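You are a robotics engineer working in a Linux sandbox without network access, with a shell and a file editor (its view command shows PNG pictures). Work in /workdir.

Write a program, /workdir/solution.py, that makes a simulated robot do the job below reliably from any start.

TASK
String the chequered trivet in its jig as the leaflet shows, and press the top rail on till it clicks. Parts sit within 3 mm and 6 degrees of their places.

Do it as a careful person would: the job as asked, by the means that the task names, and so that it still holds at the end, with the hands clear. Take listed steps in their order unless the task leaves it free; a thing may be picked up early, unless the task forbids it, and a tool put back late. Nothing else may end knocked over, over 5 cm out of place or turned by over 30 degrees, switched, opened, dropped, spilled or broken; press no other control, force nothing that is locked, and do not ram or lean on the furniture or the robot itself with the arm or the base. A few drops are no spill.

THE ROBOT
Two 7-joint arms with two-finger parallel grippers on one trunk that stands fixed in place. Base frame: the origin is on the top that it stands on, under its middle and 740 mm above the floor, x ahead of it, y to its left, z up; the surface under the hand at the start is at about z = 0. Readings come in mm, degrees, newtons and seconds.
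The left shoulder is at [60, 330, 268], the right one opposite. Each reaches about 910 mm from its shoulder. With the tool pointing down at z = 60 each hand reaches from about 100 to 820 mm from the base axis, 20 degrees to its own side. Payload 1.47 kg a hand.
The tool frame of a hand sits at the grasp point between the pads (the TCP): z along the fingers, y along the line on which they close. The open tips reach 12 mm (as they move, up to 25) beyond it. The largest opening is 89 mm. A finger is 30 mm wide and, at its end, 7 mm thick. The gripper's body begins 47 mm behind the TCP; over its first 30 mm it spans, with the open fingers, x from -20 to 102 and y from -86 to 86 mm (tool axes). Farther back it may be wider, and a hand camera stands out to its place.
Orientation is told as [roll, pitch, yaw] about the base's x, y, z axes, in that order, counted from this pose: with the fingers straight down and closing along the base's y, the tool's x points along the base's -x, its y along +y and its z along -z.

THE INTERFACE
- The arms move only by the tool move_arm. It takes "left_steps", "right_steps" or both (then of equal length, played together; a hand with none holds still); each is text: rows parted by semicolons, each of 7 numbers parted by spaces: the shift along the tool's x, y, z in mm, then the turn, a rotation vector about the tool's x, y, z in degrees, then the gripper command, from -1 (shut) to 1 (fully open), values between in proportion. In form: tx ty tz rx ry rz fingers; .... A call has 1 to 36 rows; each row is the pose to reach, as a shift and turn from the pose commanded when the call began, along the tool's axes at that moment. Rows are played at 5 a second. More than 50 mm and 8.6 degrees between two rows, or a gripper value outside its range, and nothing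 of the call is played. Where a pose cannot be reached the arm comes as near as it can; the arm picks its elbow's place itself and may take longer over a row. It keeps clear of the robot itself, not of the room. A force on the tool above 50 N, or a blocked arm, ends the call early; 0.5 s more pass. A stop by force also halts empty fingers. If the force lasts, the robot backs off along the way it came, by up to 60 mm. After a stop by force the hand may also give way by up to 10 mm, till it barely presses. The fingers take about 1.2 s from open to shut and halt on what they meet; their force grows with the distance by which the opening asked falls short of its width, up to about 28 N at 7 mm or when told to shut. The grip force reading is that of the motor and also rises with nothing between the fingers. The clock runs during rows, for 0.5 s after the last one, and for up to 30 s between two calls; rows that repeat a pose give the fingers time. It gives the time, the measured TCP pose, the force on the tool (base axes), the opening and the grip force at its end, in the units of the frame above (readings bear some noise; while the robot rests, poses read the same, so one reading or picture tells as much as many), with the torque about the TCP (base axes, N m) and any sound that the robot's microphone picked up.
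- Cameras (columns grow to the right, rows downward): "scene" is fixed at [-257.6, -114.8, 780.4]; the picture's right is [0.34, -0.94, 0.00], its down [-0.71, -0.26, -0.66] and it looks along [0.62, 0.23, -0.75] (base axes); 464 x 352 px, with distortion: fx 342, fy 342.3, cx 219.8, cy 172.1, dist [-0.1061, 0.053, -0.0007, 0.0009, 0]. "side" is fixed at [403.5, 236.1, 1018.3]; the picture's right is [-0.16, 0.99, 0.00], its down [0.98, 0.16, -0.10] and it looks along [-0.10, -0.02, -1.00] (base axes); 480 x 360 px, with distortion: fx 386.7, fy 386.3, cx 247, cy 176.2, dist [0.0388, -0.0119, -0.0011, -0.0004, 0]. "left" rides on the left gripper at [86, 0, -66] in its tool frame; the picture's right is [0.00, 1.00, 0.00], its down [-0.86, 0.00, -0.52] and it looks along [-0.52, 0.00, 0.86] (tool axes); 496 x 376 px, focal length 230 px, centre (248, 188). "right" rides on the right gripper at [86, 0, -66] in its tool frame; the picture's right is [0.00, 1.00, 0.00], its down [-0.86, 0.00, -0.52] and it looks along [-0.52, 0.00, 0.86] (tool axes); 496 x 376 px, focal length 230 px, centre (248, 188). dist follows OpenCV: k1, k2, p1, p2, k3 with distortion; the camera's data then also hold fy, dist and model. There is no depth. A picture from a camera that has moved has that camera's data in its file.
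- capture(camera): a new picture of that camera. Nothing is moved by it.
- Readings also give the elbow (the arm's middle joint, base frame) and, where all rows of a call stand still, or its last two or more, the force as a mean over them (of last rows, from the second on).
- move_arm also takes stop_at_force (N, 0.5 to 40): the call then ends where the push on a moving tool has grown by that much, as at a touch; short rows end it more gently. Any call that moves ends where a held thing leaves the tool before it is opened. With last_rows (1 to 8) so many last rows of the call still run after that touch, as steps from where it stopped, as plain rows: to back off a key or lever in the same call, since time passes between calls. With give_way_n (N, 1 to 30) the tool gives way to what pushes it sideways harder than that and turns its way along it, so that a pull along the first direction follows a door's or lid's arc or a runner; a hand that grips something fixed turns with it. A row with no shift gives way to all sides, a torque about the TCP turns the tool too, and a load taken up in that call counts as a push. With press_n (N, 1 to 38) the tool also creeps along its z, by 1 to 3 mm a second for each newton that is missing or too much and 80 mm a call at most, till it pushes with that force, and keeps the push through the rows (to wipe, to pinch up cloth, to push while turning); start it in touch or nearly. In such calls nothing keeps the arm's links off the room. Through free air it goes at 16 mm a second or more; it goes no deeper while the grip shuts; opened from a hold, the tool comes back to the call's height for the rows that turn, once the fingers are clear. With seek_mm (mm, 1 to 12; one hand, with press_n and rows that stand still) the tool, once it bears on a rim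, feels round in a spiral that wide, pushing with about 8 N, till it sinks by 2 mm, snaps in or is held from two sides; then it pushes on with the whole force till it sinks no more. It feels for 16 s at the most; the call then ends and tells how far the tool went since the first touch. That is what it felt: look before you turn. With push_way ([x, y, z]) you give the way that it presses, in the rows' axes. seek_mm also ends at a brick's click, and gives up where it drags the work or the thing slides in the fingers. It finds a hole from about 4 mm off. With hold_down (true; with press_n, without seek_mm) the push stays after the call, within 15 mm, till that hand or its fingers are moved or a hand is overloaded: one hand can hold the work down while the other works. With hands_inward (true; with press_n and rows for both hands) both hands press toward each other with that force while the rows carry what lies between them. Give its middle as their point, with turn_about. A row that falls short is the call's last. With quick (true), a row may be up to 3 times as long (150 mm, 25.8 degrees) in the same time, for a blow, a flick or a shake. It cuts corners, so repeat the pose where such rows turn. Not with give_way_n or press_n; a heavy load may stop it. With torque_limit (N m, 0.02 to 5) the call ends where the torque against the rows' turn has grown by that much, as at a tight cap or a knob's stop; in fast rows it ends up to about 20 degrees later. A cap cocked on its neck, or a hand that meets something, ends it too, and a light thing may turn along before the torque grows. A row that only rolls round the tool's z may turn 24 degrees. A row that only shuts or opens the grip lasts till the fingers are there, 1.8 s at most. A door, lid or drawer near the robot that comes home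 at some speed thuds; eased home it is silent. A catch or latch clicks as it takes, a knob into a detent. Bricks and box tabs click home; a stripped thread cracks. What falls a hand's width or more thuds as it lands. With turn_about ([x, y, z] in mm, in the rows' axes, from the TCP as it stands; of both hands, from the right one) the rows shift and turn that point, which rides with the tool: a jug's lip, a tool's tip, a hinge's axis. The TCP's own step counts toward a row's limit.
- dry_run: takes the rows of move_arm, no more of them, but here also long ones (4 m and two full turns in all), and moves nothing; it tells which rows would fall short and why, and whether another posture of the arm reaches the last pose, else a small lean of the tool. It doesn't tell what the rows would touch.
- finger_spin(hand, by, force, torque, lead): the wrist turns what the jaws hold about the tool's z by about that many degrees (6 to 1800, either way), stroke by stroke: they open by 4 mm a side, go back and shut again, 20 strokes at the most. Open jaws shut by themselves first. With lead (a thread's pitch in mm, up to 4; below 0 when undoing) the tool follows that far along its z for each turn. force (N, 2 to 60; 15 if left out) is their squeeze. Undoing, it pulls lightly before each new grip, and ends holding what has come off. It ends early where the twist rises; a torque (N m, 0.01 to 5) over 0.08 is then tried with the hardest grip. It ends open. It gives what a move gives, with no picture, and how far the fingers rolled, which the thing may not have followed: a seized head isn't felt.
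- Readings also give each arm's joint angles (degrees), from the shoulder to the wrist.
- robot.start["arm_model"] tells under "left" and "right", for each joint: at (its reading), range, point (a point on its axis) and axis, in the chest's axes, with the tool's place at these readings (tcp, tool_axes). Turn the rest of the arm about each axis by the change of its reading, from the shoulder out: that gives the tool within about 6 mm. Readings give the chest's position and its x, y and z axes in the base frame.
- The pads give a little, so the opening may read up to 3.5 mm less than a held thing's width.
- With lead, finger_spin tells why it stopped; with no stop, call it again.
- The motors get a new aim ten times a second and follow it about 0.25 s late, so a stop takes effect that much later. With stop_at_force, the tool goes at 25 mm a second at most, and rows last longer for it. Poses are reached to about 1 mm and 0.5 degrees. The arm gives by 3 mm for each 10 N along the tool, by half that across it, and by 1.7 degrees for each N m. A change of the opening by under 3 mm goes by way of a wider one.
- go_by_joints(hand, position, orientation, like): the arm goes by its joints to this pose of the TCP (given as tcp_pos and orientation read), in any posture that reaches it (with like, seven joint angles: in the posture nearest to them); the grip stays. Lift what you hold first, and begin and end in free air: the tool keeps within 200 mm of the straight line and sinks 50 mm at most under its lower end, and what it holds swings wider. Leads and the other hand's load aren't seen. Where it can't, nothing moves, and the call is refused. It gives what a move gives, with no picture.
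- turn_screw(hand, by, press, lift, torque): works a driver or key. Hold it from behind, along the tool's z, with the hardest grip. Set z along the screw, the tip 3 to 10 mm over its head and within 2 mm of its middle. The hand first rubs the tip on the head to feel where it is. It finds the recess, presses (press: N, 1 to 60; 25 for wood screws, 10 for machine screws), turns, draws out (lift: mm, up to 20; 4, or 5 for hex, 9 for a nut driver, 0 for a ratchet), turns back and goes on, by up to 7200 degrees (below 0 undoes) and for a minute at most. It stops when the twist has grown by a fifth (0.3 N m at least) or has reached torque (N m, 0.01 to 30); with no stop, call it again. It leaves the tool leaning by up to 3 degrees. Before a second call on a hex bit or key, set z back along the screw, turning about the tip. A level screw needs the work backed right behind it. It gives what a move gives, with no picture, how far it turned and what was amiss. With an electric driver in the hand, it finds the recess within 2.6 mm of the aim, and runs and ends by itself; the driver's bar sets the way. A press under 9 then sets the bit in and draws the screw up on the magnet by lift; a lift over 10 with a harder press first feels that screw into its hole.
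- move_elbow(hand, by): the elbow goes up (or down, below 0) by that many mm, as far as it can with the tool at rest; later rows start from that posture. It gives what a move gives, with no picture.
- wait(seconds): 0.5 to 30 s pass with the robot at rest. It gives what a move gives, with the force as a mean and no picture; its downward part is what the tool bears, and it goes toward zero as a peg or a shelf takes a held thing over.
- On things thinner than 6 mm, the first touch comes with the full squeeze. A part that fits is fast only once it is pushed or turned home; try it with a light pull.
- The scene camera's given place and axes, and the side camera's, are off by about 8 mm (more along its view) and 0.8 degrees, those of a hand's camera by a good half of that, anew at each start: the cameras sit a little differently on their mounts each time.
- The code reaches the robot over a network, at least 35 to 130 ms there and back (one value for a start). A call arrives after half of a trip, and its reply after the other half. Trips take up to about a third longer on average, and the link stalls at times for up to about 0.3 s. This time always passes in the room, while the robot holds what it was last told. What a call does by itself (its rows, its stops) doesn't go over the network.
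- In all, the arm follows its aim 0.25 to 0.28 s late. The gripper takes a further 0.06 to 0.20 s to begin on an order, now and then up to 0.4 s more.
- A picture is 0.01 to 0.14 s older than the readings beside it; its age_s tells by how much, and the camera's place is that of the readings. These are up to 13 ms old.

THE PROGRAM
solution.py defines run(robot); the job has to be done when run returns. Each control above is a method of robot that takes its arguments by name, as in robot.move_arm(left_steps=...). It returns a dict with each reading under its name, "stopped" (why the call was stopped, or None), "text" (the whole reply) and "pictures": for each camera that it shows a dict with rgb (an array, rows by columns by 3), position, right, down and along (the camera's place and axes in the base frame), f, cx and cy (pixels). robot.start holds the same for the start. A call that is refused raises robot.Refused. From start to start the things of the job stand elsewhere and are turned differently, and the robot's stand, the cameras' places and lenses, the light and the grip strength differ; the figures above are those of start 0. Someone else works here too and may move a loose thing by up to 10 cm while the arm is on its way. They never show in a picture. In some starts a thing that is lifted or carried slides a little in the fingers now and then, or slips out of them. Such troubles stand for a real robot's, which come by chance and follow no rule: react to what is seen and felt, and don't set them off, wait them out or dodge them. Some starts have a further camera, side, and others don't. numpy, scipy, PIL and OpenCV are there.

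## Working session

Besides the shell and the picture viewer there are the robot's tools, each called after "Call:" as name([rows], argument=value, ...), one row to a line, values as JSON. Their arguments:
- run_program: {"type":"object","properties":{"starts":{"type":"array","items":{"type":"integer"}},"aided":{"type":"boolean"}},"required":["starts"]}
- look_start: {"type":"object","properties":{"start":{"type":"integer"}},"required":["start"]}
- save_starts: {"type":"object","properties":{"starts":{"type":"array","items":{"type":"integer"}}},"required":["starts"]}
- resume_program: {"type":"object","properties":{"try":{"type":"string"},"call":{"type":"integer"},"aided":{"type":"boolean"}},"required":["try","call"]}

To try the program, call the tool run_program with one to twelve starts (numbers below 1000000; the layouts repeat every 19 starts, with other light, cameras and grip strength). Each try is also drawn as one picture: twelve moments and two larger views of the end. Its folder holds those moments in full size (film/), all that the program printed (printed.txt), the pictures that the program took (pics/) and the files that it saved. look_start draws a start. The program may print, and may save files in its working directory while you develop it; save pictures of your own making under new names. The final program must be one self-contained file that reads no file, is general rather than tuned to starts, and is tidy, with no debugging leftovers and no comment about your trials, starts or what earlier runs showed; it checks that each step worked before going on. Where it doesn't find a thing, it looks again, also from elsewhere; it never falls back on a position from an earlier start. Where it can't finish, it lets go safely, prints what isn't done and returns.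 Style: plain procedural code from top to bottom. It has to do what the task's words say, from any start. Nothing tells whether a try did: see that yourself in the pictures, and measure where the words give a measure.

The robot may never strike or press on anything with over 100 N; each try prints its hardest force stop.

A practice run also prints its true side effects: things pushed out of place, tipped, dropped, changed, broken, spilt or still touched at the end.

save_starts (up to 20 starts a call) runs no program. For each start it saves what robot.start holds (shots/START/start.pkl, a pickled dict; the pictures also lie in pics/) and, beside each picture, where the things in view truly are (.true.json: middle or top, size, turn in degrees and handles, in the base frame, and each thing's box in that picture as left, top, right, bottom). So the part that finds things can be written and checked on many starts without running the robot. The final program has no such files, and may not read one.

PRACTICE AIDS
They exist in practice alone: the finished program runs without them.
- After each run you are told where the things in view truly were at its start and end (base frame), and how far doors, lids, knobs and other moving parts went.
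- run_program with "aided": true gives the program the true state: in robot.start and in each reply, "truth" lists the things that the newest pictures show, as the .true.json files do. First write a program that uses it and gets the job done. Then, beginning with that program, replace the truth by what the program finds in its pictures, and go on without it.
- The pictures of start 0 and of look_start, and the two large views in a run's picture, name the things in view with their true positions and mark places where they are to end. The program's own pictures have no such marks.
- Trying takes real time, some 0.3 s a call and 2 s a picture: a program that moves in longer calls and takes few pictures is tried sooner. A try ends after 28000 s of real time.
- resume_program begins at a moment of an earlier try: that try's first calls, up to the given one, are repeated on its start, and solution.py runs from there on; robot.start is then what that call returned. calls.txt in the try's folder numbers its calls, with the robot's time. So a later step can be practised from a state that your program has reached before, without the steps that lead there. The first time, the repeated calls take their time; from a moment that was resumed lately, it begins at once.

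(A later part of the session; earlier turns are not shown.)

```bash
cd /workdir && sed -n 1,420p src/f_task.py
```

```text
# ---------------------------------------------------------------- picking

def is_upright(work, part):
    """Whether the part stands as it is to sit in the trivet."""
    upside_down = part.kind == 'top rail' and work.rail_holes[2] > 0.5
    return abs(part.size[2] - SIZES[part.kind][2]) < 1 and not upside_down


def look_closely(work, view, part):
    """The part as this close view shows it, placed by its holes where it has some on top, or None."""
    found = [other for other in take_in(work, view)
             if other.kind == part.kind and np.linalg.norm((other.centre - part.centre)[:2]) < 15]
    if part.kind == 'rod rail' and work.holder_full:
        if work.holder is None:
            return None
        work.holder.tries = part.tries
        return rod_rail_in_holder(work) if fit_outline(view, work.holder, (4, 2, 1)).match > 0.5 else None
    seen = min(found, key=lambda other: other.doubt, default=part)
    holes = top_holes(view, seen)
    if seen.doubt > 3000 and len(top_holes(view, part)) > len(holes):
        seen, holes = part, top_holes(view, part)
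    if seen is part and not holes:
        return None
    work.parts = [other for other in work.parts if separation([box_of(other)], [box_of(seen)]) > -3] + [seen]
    if seen.kind == 'top rail' and seen.size[0] > 100:
        if len(holes) >= 3:
            work.rail_holes = np.array([0.0, 0.0, 1.0])
    elif holes:
        seen.centre[:2] += np.mean([place - expected for place, expected in holes], 0)[:2]
    return seen


def upright_grasp(part, yaw, offset):
    """The pose that grips an upright part from above, set off by offset along the direction yaw."""
    foot = part.centre[2] - part.size[2] / 2
    return np.r_[part.centre[:2] + offset * turn_z(yaw)[:2, 0], foot + GRIP_HEIGHTS[part.kind], 0, 0, yaw]


def carry_start(grasp, load):
    """The pose straight above the grasp at which the load clears the blocks on the table."""
    centre, axes, half = hand_boxes(grasp, 0, load)[-1]
    return at_height(grasp, grasp[2] + max(10, 62 - centre[2] + np.abs(axes[:, 2]) @ half))


def plan_approach(work, arm, grasp, gap, height, without=None):
    """A way to this height over the grasp, if the hand can go down to the grasp from there; else None."""
    boxes, hover = obstacles(work, without), at_height(grasp, height)
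    if not is_clear(boxes, line(grasp, hover, 15) + [grasp], gap):
        return None
    make_room_for(work, arm)
    way = route(work, arm, arm.pose, hover, boxes, gap)
    return way if way and can_follow(work, arm, way + line(hover, grasp, 50)) else None


def can_transfer(work, arm, part, way, grasp, goal, lowest):
    """Whether the arm, having come this way, can lift the part, carry it to goal and lower it."""
    load = in_tool_frame(box_of(part), grasp)
    lifted = carry_start(grasp, load)
    onward = route(work, arm, lifted, goal, obstacles(work, part), part.size[1], load)
    return onward is not None and can_follow(
        work, arm, way[2::3] + [way[-1], grasp, lifted] + onward + [goal, lowest, lowest])


def plan_fitting(work, part, step):
    """An arm and a grasp from above with which the upright part can be taken straight to its place, or None."""
    choices = []
    for arm, flip, sense in product(work.arms, (0, 180), (1, -1)):
        grasp = upright_grasp(part, part.yaw + flip, sense * step.offset)
        seat = np.r_[on_thing(work.jig, (step.along + step.offset, 0, 0))[:2], step.foot + GRIP_HEIGHTS[step.kind],
                     0, 0, work.jig.yaw + (sense < 0) * 180]
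        turn = abs(polar(arm, grasp)[2] - polar(arm, seat)[2]) + abs(polar(arm, grasp)[2] - polar(arm, arm.pose)[2])
        cost = strain(arm, at_height(grasp, HOVER)) + strain(arm, grasp) + strain(arm, seat)
        choices.append((cost + turn / 200 + 2 * arm.parked, arm, grasp, seat, sense))
    for cost, arm, grasp, seat, sense in sorted(choices, key=lambda choice: choice[0]):
        above = at_height(seat, GRIP_HEIGHTS[step.kind] + (62 if step.kind == 'rod rail' else ROD_TIPS + 16))
        for gap in (OPEN, 19.0):
            if cost < np.inf and is_clear(obstacles(work), [grasp], gap):
                way = plan_approach(work, arm, grasp, gap, HOVER)
                if way and can_transfer(work, arm, part, way, grasp, above, seat):
                    return SimpleNamespace(arm=arm, way=way, gap=gap, yaw=grasp[5], offset=sense * step.offset,
                                           above=above)
                break
    return None


def grip(work, arm, part, grasp, gap, width):
    """Go down round the part, shut the fingers on it and lift it."""
    move(work, arm, at_height(grasp, max(arm.pose[2], grasp[2] + 60)), gap=gap)
    tips_clear = part.centre[2] + part.size[2] / 2 + FINGER_TIPS + 15
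    settle(work, arm, at_height(grasp, max(tips_clear, 75, grasp[2] + 20)))
    work.lost_at = part.centre
    if shows_table(take_view(work, arm), part) > 0.4 and part.kind != 'rod rail':
        raise Setback('the part is no longer where it was seen')
    if move(work, arm, grasp, 5, touch=8):
        raise Setback('the fingers met something on the way down')
    set_fingers(work, arm, 0)
    if not -0.4 * width < arm.opening - width < 3:
        raise Setback('the fingers did not shut on the part')
    work.parts = [other for other in work.parts if other is not part]
    work.holder_full &= part.kind != 'rod rail'
    work.lost_at, arm.width = None, width
    centre, axes, half = in_tool_frame(box_of(part), arm.measured)
    arm.load = (centre * [1, 0, 1], axes, half)
    play(work, arm, line(arm.pose, at_height(grasp, grasp[2] + 12), 6)
         + line(at_height(grasp, grasp[2] + 12), carry_start(grasp, arm.load), 20))


def carry(work, arm, goal):
    way = route(work, arm, arm.pose, goal, obstacles(work), arm.width, arm.load)
    if way is None:
        raise Setback('there is no clear way for the part')
    play(work, arm, way)


def release(work, arm, gap=OPEN):
    """Open the fingers and take the hand straight up."""
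    arm.load = None
    set_fingers(work, arm, gap)
    move(work, arm, at_height(arm.pose, max(HOVER, arm.pose[2] + 40)), 25)


def put_down(work, arm, pose):
    """Carry the load over pose, lower it till it stands on the table, and let go."""
    carry(work, arm, carry_start(pose, arm.load))
    settle(work, arm, at_height(pose, pose[2] + 15))
    move(work, arm, at_height(pose, pose[2] - 1.5), 2, touch=4)
    release(work, arm, arm.width + 10)


def free_places(work):
    """Clear places on the table from which an arm can take a part to the jig."""
    boxes, places = obstacles(work)[1:], []
    for along, behind in product(range(-300, 301, 40), range(-200, 101, 40)):
        place = leaflet_points(np.r_[work.jig.centre[:2], work.leaflet[2]], (along, behind, 0))
        radii, to_jig = [np.linalg.norm(point[:2] - list(SHOULDERS.values()), axis=1) for point in (place, work.jig.centre)]
        fetchable = radii.min() > 250 and np.any((radii < 600) & (to_jig < 640))
        room = separation([box_of(make_thing('place', (1, 1, 120), *place[:2], 0))], boxes)
        if fetchable and room > 35 and place[0] > 130:
            places.append((place, min(room, 70)))
    return places


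def placing_poses(work, arm, grasp, load, tip):
    """Poses, with costs, that set the load on a free place after pitching the hand by tip."""
    poses = []
    for (place, room), twist in product(work.places, range(-135, 136, 45)):
        pose = np.r_[place, 0, grasp[4] + tip, polar(arm, np.r_[place, 0, 0, 0])[0] + 180 + twist]
        axes = tool_axes(pose)
        pose[:3] += [0, 0, np.abs(load[1] @ axes[2]) @ load[2]] - axes @ load[0]
        turn = abs(polar(arm, pose)[2] - polar(arm, grasp)[2])
        poses.append((strain(arm, pose) + np.linalg.norm(pose[:2] - grasp[:2]) / 200 + turn / 150 - room / 20, pose))
    return sorted((item for item in poses if item[0] < np.inf), key=lambda item: item[0])


def leaning_grasps(work, part, tipping):
    """Grasps of a part, best first, as (arm, pose, width, tip): with tipping, those that can lay it over."""
    leans = ((-30, 90), (60, -90), (-40, 90), (50, -90)) if tipping else [
        (pitch, 0) for pitch in (0, 15, -15, 28, -28, 40, -40, 55)]
    boxes, grasps = obstacles(work), []
    for arm, quarter, (pitch, tip), along in product(work.arms, range(4), leans, (0, 40, -40)):
        length, width = part.size[quarter % 2], part.size[1 - quarter % 2]
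        if width > 50 or abs(along) > (0 if tipping else length / 2):
            continue
        detour = 3 * (abs(length - SIZES[part.kind][2]) > 1) if tipping else quarter % 2
        for aside, depth in sorted(product((0, 5, -5, 10, -10), (17, 21, 25, 28, 31)),
                                   key=lambda pad: abs(pad[0]) / 3 + pad[1]):
            pose = np.r_[on_thing(part, (along, 0, 0)), 0, pitch, part.yaw + 90 * quarter]
            pose[:3] -= tool_axes(pose) @ [aside, 0, depth]
            laid = np.r_[0, 0, 0, 0, pitch + tip, 0]
            laid[2] = (length if tipping else part.size[2]) / 2 - tool_axes(laid)[2] @ [aside, 0, depth]
            holes = tool_axes(laid) @ tool_axes(pose).T @ work.rail_holes
            cost = strain(arm, pose) + abs(pitch) / 30 + depth / 6 + abs(aside) / 10 + abs(along) / 30 + detour
            if cost == np.inf or (tipping and part.kind == 'top rail' and holes[2] > 0.5):
                break
            if is_clear(boxes[:1], [laid]) and is_clear(boxes, [pose], width + 9):
                grasps.append((cost + arm.parked, arm, pose, width, tip))
                break
    return [grasp[1:] for grasp in sorted(grasps, key=lambda grasp: grasp[0])]


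def shift_part(work, part):
    """Set a part that is awkward to grip on a free place; one that is not upright is laid over on the way."""
    tipping = not is_upright(work, part)
    work.places = free_places(work)
    grasps = leaning_grasps(work, part, tipping)[:40]
    for arm, grasp, width, tip in grasps + (leaning_grasps(work, part, False)[:40] if tipping else []):
        way = plan_approach(work, arm, grasp, width + 9, max(grasp[2] + 60, part.centre[2] + 70))
        if not way:
            continue
        load, boxes = in_tool_frame(box_of(part), grasp), obstacles(work, part)
        poses = (pose for _, pose in placing_poses(work, arm, grasp, load, tip)
                 if is_clear(boxes[1:], [pose, at_height(pose, pose[2] + 40)], width + 10, load, 10))
        for pose in islice(poses, 0, 13, 6):
            if can_transfer(work, arm, part, way, grasp, carry_start(pose, load), pose):
                play(work, arm, way, width + 9)
                grip(work, arm, part, grasp, width + 9, width)
                put_down(work, arm, pose)
                if part.kind == 'top rail':
                    work.rail_holes = tool_axes(pose) @ tool_axes(grasp).T @ work.rail_holes
                work.lost_at = hand_boxes(pose, 0, load)[-1][0]
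                return


def drag(work, thing):
    """Lay the fingertips on a thing that can't be gripped where it lies, and draw it toward free room."""
    boxes, floor = obstacles(work, thing), thing.centre[2] - thing.size[2] / 2
    ways = [np.outer((0, 15, 30, 45, 60), turn_z(heading)[:, 0]) for heading in range(0, 360, 15)]
    way = max(ways, key=lambda way: sum(
        min(25, separation([(np.r_[place[:2], floor + 8], np.eye(3), np.full(3, 3.0))], boxes[1:]))
        for place in thing.centre + way))
    choices = []
    for arm, turn, pitch, aside in product(work.arms, range(0, 360, 30), (0, 8, -8, 15, -15), (0, 6, -6, 12, -12)):
        low = np.r_[thing.centre[:2], floor + 8, 0, pitch, work.jig.yaw + turn]
        low[:3] -= tool_axes(low) @ [aside, 0, FINGER_TIPS]
        choices.append((strain(arm, low) + abs(pitch) / 8 + abs(aside) / 5 + arm.parked, arm, low))
    choices = (choice for choice in sorted(choices, key=lambda choice: choice[0]) if choice[0] < np.inf
               and is_clear(boxes, [choice[2] + np.r_[shift, 0, 0, 0] for shift in way], 4))
    for _, arm, low in islice(choices, 25):
        approach = plan_approach(work, arm, low, 4, HOVER, thing)
        if approach and can_follow(work, arm, approach + [low, low + np.r_[way[-1], 0, 0, 0]]):
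            play(work, arm, approach, 4)
            settle(work, arm, at_height(low, low[2] + 50))
            work.parts, work.lost_at = [part for part in work.parts if part is not thing], thing.centre + way[2]
            if move(work, arm, low, 1.5, touch=3):
                play(work, arm, [arm.pose] * 7 + line(arm.pose, arm.pose + np.r_[way[-1], 0, 0, 0], 4), press=3.5)
            rise(work, arm, HOVER)
            return True
    return False


def inspect(work, place, distance, bases, twist=None):
    """Look at a place, and draw what lies there astray on one of the bases onto the free table."""
    for _ in range(4):
        view = look_at(work, np.r_[place[:2], 0], distance, twist=twist)
        if view is None:
            return
        take_in(work, view)
        if not any(drag(work, stray) for base in bases for stray in find_strays(work, view, base)[:2]):
            return
        place, distance, work.lost_at = work.lost_at, 300, None


def look_round(work):
    """Look where a part was last lost or set down."""
    if work.lost_at is not None:
        place, work.lost_at = work.lost_at, None
        for part in work.parts:
            part.doubt *= 2
        inspect(work, place, 300, [work.jig])


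def search(work, is_found):
    """Look over the table, place after place and ever more thoroughly, till is_found tells of the missing part."""
    places = [leaflet_points(np.r_[work.jig.centre[:2], work.leaflet[2]], (along, behind, 0))
              for behind in (0, -230) for along in (0, 300, -300)]
    for thoroughness, twist in enumerate((None, 90, -90, 0)):
        for place in places:
            if is_found():
                return True
            bases = [work.jig, None] + [work.holder] * (work.holder is not None and not work.holder_full)
            inspect(work, place, 330 if thoroughness else 400, bases[:max(1, thoroughness)], twist)
    return is_found()


def choose_part(work, kind):
    """The part of this kind that is best to fetch next; it is searched for if none is known."""
    def known():
        if kind == 'rod rail' and work.holder_full:
            return [rod_rail_in_holder(work)] if work.holder is not None else []
        return [part for part in work.parts if part.kind == kind and part.tries < 10]

    if not search(work, known):
        raise GiveUp(f'no {kind} part that can be picked up was found')
    hand = min(work.arms, key=lambda arm: arm.parked).pose[:3]
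    return min(known(), key=lambda part: (part.tries + (part.doubt > 3000) + 0.5 * (not is_upright(work, part)),
                                          np.linalg.norm(part.centre - hand)))


def fetch(work, step):
    """Pick up a part for this step; returns the plan for fitting it."""
    for _ in range(30):
        for arm in work.arms:
            raise_elbow(work, arm)
        look_round(work)
        part = choose_part(work, step.kind)
        if part.tries > 4 and step.kind != 'rod rail' and drag(work, part):
            continue
        plan = not part.tries and is_upright(work, part) and plan_fitting(work, part, step)
        if not plan:
            view = look_at(work, part.centre, 250, twist=(None, 90, -90, 0, 150, -150)[part.tries % 6])
            part.tries += 1
            part = view and look_closely(work, view, part)
            plan = part and is_upright(work, part) and plan_fitting(work, part, step)
            if part and not plan:
                shift_part(work, part)
        if plan:
            play(work, plan.arm, plan.way, OPEN)
            part.tries += 1
            part = look_closely(work, take_view(work, plan.arm), part)
            if part and is_upright(work, part) and abs(wrap(part.yaw - plan.yaw, 180)) < 15:
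                grasp = upright_grasp(part, plan.yaw + wrap(part.yaw - plan.yaw, 180), plan.offset)
                if is_clear(obstacles(work), line(grasp, at_height(grasp, HOVER), 15) + [grasp], plan.gap):
                    grip(work, plan.arm, part, grasp, plan.gap, 3 if step.kind == 'rod rail' else 12)
                    return plan
    raise GiveUp(f'no {step.kind} part could be picked up')


# ---------------------------------------------------------------- fitting

def foot_pose(work, arm, step, foot, aside=(0, 0)):
    """The pose at which the held part is over its place in the jig with its foot at this height."""
    yaw = work.jig.yaw + 180 * (abs(wrap(arm.pose[5] - work.jig.yaw)) > 90)
    pose = np.r_[on_thing(work.jig, (step.along + aside[0], aside[1], 0))[:2], foot + arm.load[2][2], 0, 0, yaw]
    pose[:3] -= tool_axes(pose) @ arm.load[0]
    return pose


def foot_height(arm):
    return arm.measured[2] - arm.load[0][2] - arm.load[2][2]


def fit_rod_rail(work, arm, step):
    """Feel the rod rail into the slot, lightly so that it doesn't turn in the fingers, and check its height."""
    clear = 50
    for aside in ((0, 0), (2.5, 0), (-2.5, 0), (0, 2.5), (0, -2.5)):
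        move(work, arm, foot_pose(work, arm, step, clear, aside))
        move(work, arm, foot_pose(work, arm, step, step.foot + 2, aside), 1, touch=3.5)
        ease_down(work, arm, 3.5)
        clear = foot_height(arm) + 3
        if foot_height(arm) < step.foot + 9:
            break
    for force in (5, 6, 8):
        load, arm.load = arm.load, None
        set_fingers(work, arm, 14)
        if not move(work, arm, at_height(arm.pose, ROD_TIPS - PALM - 5), 1.5, touch=5):
            raise Setback('the rod rail does not stand in the jig')
        if arm.measured[2] + PALM < ROD_TIPS + 2.5:
            release(work, arm)
            return
        move(work, arm, at_height(arm.pose, arm.measured[2] + 10))
        set_fingers(work, arm, 0)
        arm.load = load
        ease_down(work, arm, force)
    raise GiveUp('the rod rail does not go into the slot')


def find_rods(work, arm, step):
    """Lower the held part over the tips of its rods, trying beside where it is stopped; returns the shift used."""
    clear = ROD_TIPS + 12
    for aside in ((0, 0), (0, 0), (2, 0), (-2, 0), (0, 2), (0, -2), (4, 0), (-4, 0)):
        settle(work, arm, foot_pose(work, arm, step, clear, aside))
        if not move(work, arm, foot_pose(work, arm, step, ROD_TIPS - 5, aside), 2, touch=5):
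            return aside
        clear = max(foot_height(arm), ROD_TIPS) + 5
        move(work, arm, at_height(arm.pose, foot_pose(work, arm, step, clear)[2]))
    raise Setback('the part did not go onto the rods')


def slide_home(work, arm, step, aside):
    """Push the held part down its rods; tells whether it was felt, and the top rail heard, to arrive."""
    lowest = ROD_TIPS + 3 - PALM - GRIP_HEIGHTS[step.kind]
    goal = foot_pose(work, arm, step, max(step.foot - 4, lowest), (aside[0] / 2, 0))
    if not move(work, arm, goal, 5, touch=7) and lowest > step.foot:
        return True
    for force in (8, 14, None):
        at_seat = -2.5 < foot_height(arm) - max(step.foot, lowest) < 6
        if at_seat and (step.kind != 'top rail' or 'snap' in work.heard):
            return True
        if force:
            ease_down(work, arm, force)
    return False


def press_home(work, arm, step):
    """Press the fingertips on the step's part till it sits; tells whether the part is on its rods at all."""
    top, is_rail = step.foot + SIZES[step.kind][2], step.kind == 'top rail'
    yaw = work.jig.yaw + 180 * (abs(wrap(arm.pose[5] - work.jig.yaw)) > 90)
    for along in (0, -30, 30, 0) if is_rail else (step.along + step.offset,):
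        over = np.r_[on_thing(work.jig, (along, 0, 0))[:2], ROD_TIPS + SIZES[step.kind][2] + 35, 0, 0, yaw]
        move(work, arm, over, 25, gap=OPEN)
        set_fingers(work, arm, 7)
        settle(work, arm, over)
        for force in (14, 18, 24) if is_rail else (5, 10, 15):
            touched = move(work, arm, at_height(over, top + FINGER_TIPS - 7), 3, touch=force)
            excess = arm.measured[2] - FINGER_TIPS + 0.6 - top
            if excess < 1.5 and (not is_rail or 'snap' in work.heard):
                break
        release(work, arm)
        if not touched or excess < -1.3:
            return False
    if excess > 2.5:
        raise GiveUp(f'a {step.kind} part sits {excess:.0f} mm too high on its rods')
    if is_rail and 'snap' not in work.heard:
        raise GiveUp('the top rail is pressed down, but no click was heard')
    return True


def thread(work, arm, step):
    """Thread a block or the top rail on its rods and push it down to its seat."""
    work.heard = ''
    aside = find_rods(work, arm, step)
    try:
        home = slide_home(work, arm, step, aside)
    except Setback:
        home = False
    release(work, arm)
    if not home and not press_home(work, arm, step):
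        work.lost_at = arm.pose[:3]
        raise Setback('the part is not on its rods')
    work.lost_at = None


def recover(work):
    """After a setback: set down what a hand still holds, and take the hands up."""
    for arm in work.arms:
        if arm.load is not None:
            rise(work, arm, HOVER + 15)
            work.places, load = free_places(work), arm.load
```

```bash
cd /workdir && sed -n 420,500p src/f_task.py && cat src/d_motion.py
```

```text
            work.places, load = free_places(work), arm.load
            for _, pose in placing_poses(work, arm, arm.pose, load, 0)[:20]:
                way = route(work, arm, arm.pose, carry_start(pose, load), obstacles(work), arm.width, load)
                if way and is_clear(obstacles(work)[1:], [pose], OPEN, load, 10) and can_follow(work, arm, way + [pose]):
                    put_down(work, arm, pose)
                    work.lost_at = pose[:3]
                    break
            else:
                raise GiveUp('there is no place to set the part down')
        elif not arm.parked:
            set_fingers(work, arm, max(OPEN, arm.opening + 8))
            rise(work, arm, HOVER)


def fell_onto_rods(work, step):
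    """Whether a part that slipped out right over its place has landed on its rods."""
    arm = min(work.arms, key=lambda arm: arm.parked)
    place = on_thing(work.jig, (step.along + step.offset, 0, 0))
    over_place = work.lost_at is not None and np.linalg.norm((work.lost_at - place)[:2]) < 15
    return over_place and step.kind != 'rod rail' and press_home(work, arm, step)


def do_step(work, step):
    """Fetch and fit one part, trying anew after setbacks."""
    for attempt in range(12):
        try:
            if attempt:
                recover(work)
                if fell_onto_rods(work, step):
                    work.lost_at = None
                    return
            plan = fetch(work, step)
            carry(work, plan.arm, plan.above)
            (fit_rod_rail if step.kind == 'rod rail' else thread)(work, plan.arm, step)
            return
        except Setback as setback:
            print(f'Trying again, as {setback}.')
    raise GiveUp(f'the {step.kind} part could not be fitted')


def let_go(work):
    """End with empty hands, clear of the work."""
    try:
        recover(work)
    except (GiveUp, Setback):
        for arm in work.arms:
            if arm.load is not None:
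                move(work, arm, at_height(arm.pose, arm.pose[2] - foot_height(arm)), 3, touch=3)
                release(work, arm)
    for arm in work.arms:
        if not arm.parked:
            park(work, arm)


def run(robot):
    work = SimpleNamespace(robot=robot, arms=[], jig=None, leaflet=None, holder=None, holder_full=True, parts=[],
                           done=0, heard='', lost_at=None, rail_holes=np.zeros(3))
    for name in SHOULDERS:
        model = robot.start['arm_model'][name]
        work.arms.append(SimpleNamespace(name=name, gap=88.8, load=None, width=0, parked=False, mount=np.zeros(6),
                                         wrist_sense=np.sign(model['axis'][6][2])))
    note_readings(work, robot.start)
    for arm in work.arms:
        arm.pose = arm.measured
    try:
        locate_jig(work)
        survey(work)
        for step in STEPS:
            do_step(work, step)
            work.done += 1
        print('The trivet is strung and the top rail has clicked.')
    except (GiveUp, Setback) as reason:
        print(f'Not done: {reason}. {work.done} of {len(STEPS)} parts are fitted.')
    try:
        if work.leaflet is not None:
            let_go(work)
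    except Setback as reason:
        print(f'The hands are not clear, as {reason}.')


# ---------------------------------------------------------------- the room as obstacles

def rod_rail_in_holder(work):
    rail = make_thing('rod rail', SIZES['rod rail'], *work.holder.centre[:2], work.holder.yaw, SIZES['holder'][2])
    rail.tries = work.holder.tries
    return rail


def pillar(place, radius, height):
    return [box_of(make_thing('pillar', (2 * radius, 0.83 * radius, height), *place, yaw)) for yaw in (0, 45, 90, 135)]


def obstacles(work, without=None):
    """Boxes, with margins, round all that a hand must not touch."""
    jig, leaflet = work.jig, work.leaflet
    width, depth, height = LEAFLET
    lean = turn_z(leaflet[2]) @ Rotation.from_rotvec([-np.arctan2(depth, height), 0, 0]).as_matrix()
    boxes = [
        box_of(make_thing('table', (4000, 4000, 100), 0, 0, 0, -100), 1),
        *pillar(SHOULDERS['left'], 62, 340), *pillar(SHOULDERS['right'], 62, 340), *pillar((0, 0), 52, 85),
        box_of(make_thing('mast plate', (184, 52, 25), -20, 0, 0, 84), 2),
        box_of(make_thing('mast', (260, 36, 800), -112, 0, 0, 100), 2),
        box_of(make_thing('wall', (4000, 100, 2000), *leaflet_points(leaflet, (0, depth + 60, 0))[:2], leaflet[2]), 25),
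        (leaflet_points(leaflet, (0, depth / 2, height / 2)) + 60 * lean[:, 1], lean.T,
         np.array([width / 2, 60, np.hypot(depth, height) / 2]) + 6),
        box_of(jig, 1.5),
        *[box_of(make_thing('bracket', BRACKET, *on_thing(jig, (u, 0, 0))[:2], jig.yaw), 1.5) for u in (-52, 52)],
    ]
    if work.done:
        boxes.append(box_of(make_thing('trivet', (117, 12, ROD_TIPS), *jig.centre[:2], jig.yaw), 2))
    if work.holder is not None:
        boxes.append(box_of(make_thing('holder', (148, 52, 26), *work.holder.centre[:2], work.holder.yaw), 2))
        if work.holder_full and (without is None or without.kind != 'rod rail'):
            boxes.append(box_of(rod_rail_in_holder(work), 2))
    return boxes + [box_of(part, 1.5) for part in work.parts if part is not without]


def is_clear(boxes, poses, gap=OPEN, load=None, margin=0.0):
    return all(separation(hand_boxes(pose, gap, load), boxes) >= margin for pose in poses)


# ---------------------------------------------------------------- moving

def note_readings(work, reply):
    for arm in work.arms:
        arm.measured = np.r_[reply[arm.name + '_tcp_pos'], reply[arm.name + '_orientation']]
        arm.opening = reply[arm.name + '_finger_gap']
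        arm.joints = reply[arm.name + '_joint angles']
        arm.elbow = np.array(reply[arm.name + '_elbow'])
        arm.force = np.array(reply[arm.name + '_wrist_force'])
    work.heard += ' ' + str(reply.get('heard') or '')


def rows_for(arm, poses, gap):
    start, rows, turn = tool_axes(arm.pose), [], np.zeros(3)
    for pose in poses:
        short = Rotation.from_matrix(start.T @ tool_axes(pose)).as_rotvec(degrees=True)
        long = short * (1 - 360 / max(np.linalg.norm(short), 1e-9)) if short.any() else short
        turn = short if np.linalg.norm(short - turn) <= np.linalg.norm(long - turn) else long
        rows.append(np.r_[(pose[:3] - arm.pose[:3]) @ start, turn, np.clip(gap / 44.4 - 1, -1, 1)])
    return {arm.name + '_steps': ';'.join(' '.join(f'{value:.3f}' for value in row) for row in rows)}


def play(work, arm, poses, gap=None, touch=None, press=None):
    """Take the hand through the poses. With touch, stop at that force and tell whether it was met;
    with press, push down with that force all along."""
    arm.gap = arm.gap if gap is None else gap
    arm.parked, options = False, {'stop_at_force': touch} if touch else {'press_n': press} if press else {}
    for chunk in np.array_split(np.array(poses), -(-len(poses) // (36 if options else 14))):
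        try:
            reply = work.robot.move_arm(**rows_for(arm, chunk, arm.gap), **options)
        except work.robot.Refused as refusal:
            raise Setback(f'a move was refused: {refusal}')
        note_readings(work, reply)
        stopped, start = reply['stopped'] or '', arm.pose
        if press:
            chunk[-1, 2] = arm.measured[2] - 0.3 * press
        touched = bool(touch) and 'as much as was asked' in stopped
        astray = np.abs(np.r_[(arm.measured - chunk[-1])[:3], wrap((arm.measured - chunk[-1])[3:])]).max() > 12
        if touched:
            way = np.array(line(start, chunk[-1], 0.1))
            arm.pose = way[np.argmin(np.linalg.norm(way[:, :3] - arm.measured[:3], axis=1))]
        else:
            arm.pose = arm.measured if stopped or astray else chunk[-1]
        if arm.load is not None and ('left the tool' in stopped or arm.opening < 0.5 * arm.width):
            arm.load = None
            work.lost_at, work.rail_holes = arm.measured[:3], np.zeros(3)
            raise Setback('the part slipped out of the fingers')
        if touched:
            return True
        if (stopped and 'left the tool' not in stopped) or astray:
            raise Setback(f'the {arm.name} hand did not get there: {stopped}')
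    return False


def move(work, arm, pose, step=40, gap=None, touch=None):
    return play(work, arm, line(arm.pose, pose, step), gap, touch)


def ease_down(work, arm, force):
    """Push the held part down lightly and give way to what pushes it aside, till it sinks no more."""
    for _ in range(10):
        height = arm.measured[2]
        circle = [arm.pose + np.r_[0.7 * turn_z(angle)[:2, 0], 0, 0, 0, 0] for angle in range(0, 360, 60)]
        play(work, arm, circle + [arm.pose] * 4, press=force)
        if arm.measured[2] > height - 1 and np.linalg.norm(arm.force[:2]) < 1.2:
            return
        move(work, arm, arm.pose + np.r_[np.clip(0.3 * arm.force[:2], -1.2, 1.2), 0, 0, 0, 0])


def set_fingers(work, arm, gap):
    play(work, arm, [arm.pose], gap)


def settle(work, arm, pose):
    """Go to the pose, and take any lasting error of the arm out of its commanded pose."""
    for _ in range(5):
        move(work, arm, pose, 30)
        error = np.r_[(arm.measured - pose)[:3], wrap((arm.measured - pose)[3:])]
        close = np.abs(error).max() < 1.2
        arm.pose = arm.pose + error * (0.3 if close else 0.6)
        if close:
            return


def polar(arm, pose):
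    """The pose's bearing and distance from the shoulder, and the wrist's twist: 0 with the camera outward."""
    reach = pose[:2] - SHOULDERS[arm.name]
    return bearing(reach), np.linalg.norm(reach), wrap(pose[5] - bearing(reach) - 180)


def strain(arm, pose):
    """How awkward a pose is for an arm; infinite where it is out of the question."""
    azimuth, radius, twist = polar(arm, pose)
    wrist = pose[:3] - WRIST * tool_axes(pose)[:, 2]
    stretch = np.linalg.norm(wrist - np.r_[SHOULDERS[arm.name], 268])
    if radius < 90 or stretch > 725 or abs(twist) > 168 or abs(azimuth) > 135:
        return np.inf
    own, other = [np.linalg.norm(wrist[:2] - SHOULDERS[arm.name] * [1, side]) for side in (1, -1)]
    excess = [(290 - own) / 40, (230 - radius) / 50, (240 - other) / 30, (stretch - 580) / 50, (abs(twist) - 110) / 25]
    return np.sum(np.maximum(excess, 0) ** 2)


def sweep(arm, start, goal):
    """Poses from start to goal that keep off the arm's own foot and don't run the wrist into its stop."""
    if start[1] == goal[1] and np.array_equal(start[3:], goal[3:]):
        return line(start, goal, 40)
    (azimuth_0, radius_0, twist_0), (azimuth_1, radius_1, twist_1) = polar(arm, start), polar(arm, goal)
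    if np.linalg.norm(start[:2] - arm.pose[:2]) < 20 and abs(wrap(start[5] - arm.pose[5])) < 5:
        wrist = arm.joints[6] * arm.wrist_sense
        twist_0 = wrist + wrap(twist_0 - wrist)
    poses = []
    for t in np.linspace(0, 1, 300):
        pose, even_radius = start + t * (goal - start), radius_0 + t * (radius_1 - radius_0)
        azimuth, radius, _ = polar(arm, pose)
        if abs(azimuth_1 - azimuth_0) > 110:
            azimuth, radius = azimuth_0 + t * (azimuth_1 - azimuth_0), even_radius
        pose[:2] = SHOULDERS[arm.name] + turn_z(azimuth)[:2, 0] * max(radius, min(270, even_radius))
        pose[5] = azimuth + 180 + twist_0 + t * (twist_1 - twist_0)
        poses.append(pose)
    steps = np.diff(poses, axis=0)
    rows = np.maximum(np.linalg.norm(steps[:, :3], axis=1) / 42, np.linalg.norm(wrap(steps[:, 3:]), axis=1) / 7.0)
    rows = np.r_[0, np.cumsum(rows)]
    marks = np.linspace(0, rows[-1], int(rows[-1]) + 2)[1:-1]
    return [poses[k] for k in np.searchsorted(rows, marks)] + [goal]


def route(work, arm, start, goal, boxes, gap=OPEN, load=None):
    """A way from start to goal that is clear of the boxes, or None."""
    inward = SHOULDERS[arm.name] - (start[:2] + goal[:2]) / 2
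    hub = np.r_[(start[:2] + goal[:2]) / 2 + inward * max(0, 1 - 300 / np.linalg.norm(inward)), 0, 0, 0, 0]
    hub[5] = polar(arm, hub)[0] + 180 + (polar(arm, start)[2] + polar(arm, goal)[2]) / 2
    ahead = [np.r_[260, pose[1:]] for pose in (start, goal) if pose[0] < 220]
    for stops, level in product([[], [hub]] + [ahead] * bool(ahead), (0, max(start[2], goal[2]), 240, 330)):
        ends = [at_height(pose, max(pose[2], level)) for pose in (start, goal)]
        stops = [ends[0]] + [at_height(stop, max(ends[0][2], ends[1][2])) for stop in stops] + [ends[1]]
        across = [pose for a, b in zip(stops, stops[1:]) for pose in sweep(arm, a, b)]
        up = line(start, ends[0], 40) if level > start[2] else []
        down = line(ends[1], goal, 40) if level > goal[2] else []
        margin = min([10] + [separation(hand_boxes(end, gap, load), boxes) - 0.1 for end in ends])
        finely = [pose for a, b in zip(ends[:1] + across, across) for pose in line(a, b, 15)]
        if is_clear(boxes, finely, gap, load, margin):
            return up + across + down
    return None


def can_follow(work, arm, poses):
    """Whether the arm, from where it is, can follow these poses."""
    poses = [poses[k] for k in np.unique(np.linspace(0, len(poses) - 1, 36).round().astype(int))]
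    try:
        return arm.name + ' hand would fall short' not in work.robot.dry_run(**rows_for(arm, poses, arm.gap))
    except work.robot.Refused:
        return False


def rise(work, arm, height):
    """Take the hand straight up to this height, or as near to it as the arm can."""
    for goal in np.linspace(max(height, arm.pose[2]), arm.pose[2], 5)[:-1]:
        way = line(arm.pose, at_height(arm.pose, goal), 20)
        if can_follow(work, arm, way):
            play(work, arm, way)
            return


def raise_elbow(work, arm):
    """Bring an elbow that has drifted sideways back up, where it is clear of the room and of the other arm."""
    for _ in range(2):
        wrist = arm.pose[:3] - WRIST * tool_axes(arm.pose)[:, 2]
        sideways = turn_z(bearing(wrist[:2] - SHOULDERS[arm.name]))[:2, 1] @ (arm.elbow[:2] - SHOULDERS[arm.name])
        if abs(sideways) > 90:
            try:
                note_readings(work, work.robot.move_elbow(hand=arm.name, by=300))
            except work.robot.Refused:
                return


def try_travel(work, arm, goal):
    """Take the empty hand to goal if there is a clear way that the arm can follow."""
    boxes = obstacles(work)
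    way = is_clear(boxes, [goal], margin=8) and route(work, arm, arm.pose, goal, boxes)
    if not way or not can_follow(work, arm, way):
        return False
    play(work, arm, way, OPEN)
    raise_elbow(work, arm)
    return True


def park(work, arm):
    """Take the hand up and aside, away from the jig, the wall and the other arm; tells whether it got there."""
    other = SHOULDERS[arm.name] * [1, -1]
    boxes, places = obstacles(work), []
    for azimuth, radius, twist in product(range(-105, 106, 15), (320, 420), (-90, -45, 0, 45, 90)):
        pose = np.r_[SHOULDERS[arm.name] + radius * turn_z(azimuth)[:2, 0], 330, 0, 0, azimuth + 180 + twist]
        away = min(np.linalg.norm(pose[:2] - work.jig.centre[:2]), 550) + min(np.linalg.norm(pose[:2] - other), 850)
        if abs(pose[1]) < 660 and is_clear(boxes, [pose], margin=40):
            turn = abs(azimuth) + abs(twist - polar(arm, arm.pose)[2])
            places.append((0.2 * turn - 0.6 * radius - away, pose))
    places = [pose for _, pose in sorted(places, key=lambda place: place[0])]
    arm.parked = any(try_travel(work, arm, pose) for pose in places[:6] + places[6:60:4])
    return arm.parked


def make_room_for(work, arm):
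    """Get the other hand out of the way."""
    other = work.arms[arm is work.arms[0]]
    if other.parked or park(work, other):
        return
    ahead = line(other.pose, other.pose + [120, 0, 60, 0, 0, 0], 20)
    if is_clear(obstacles(work), ahead[-1:]):
        play(work, other, ahead)
    if not park(work, other):
        raise Setback(f'the {other.name} hand is in the way')
```

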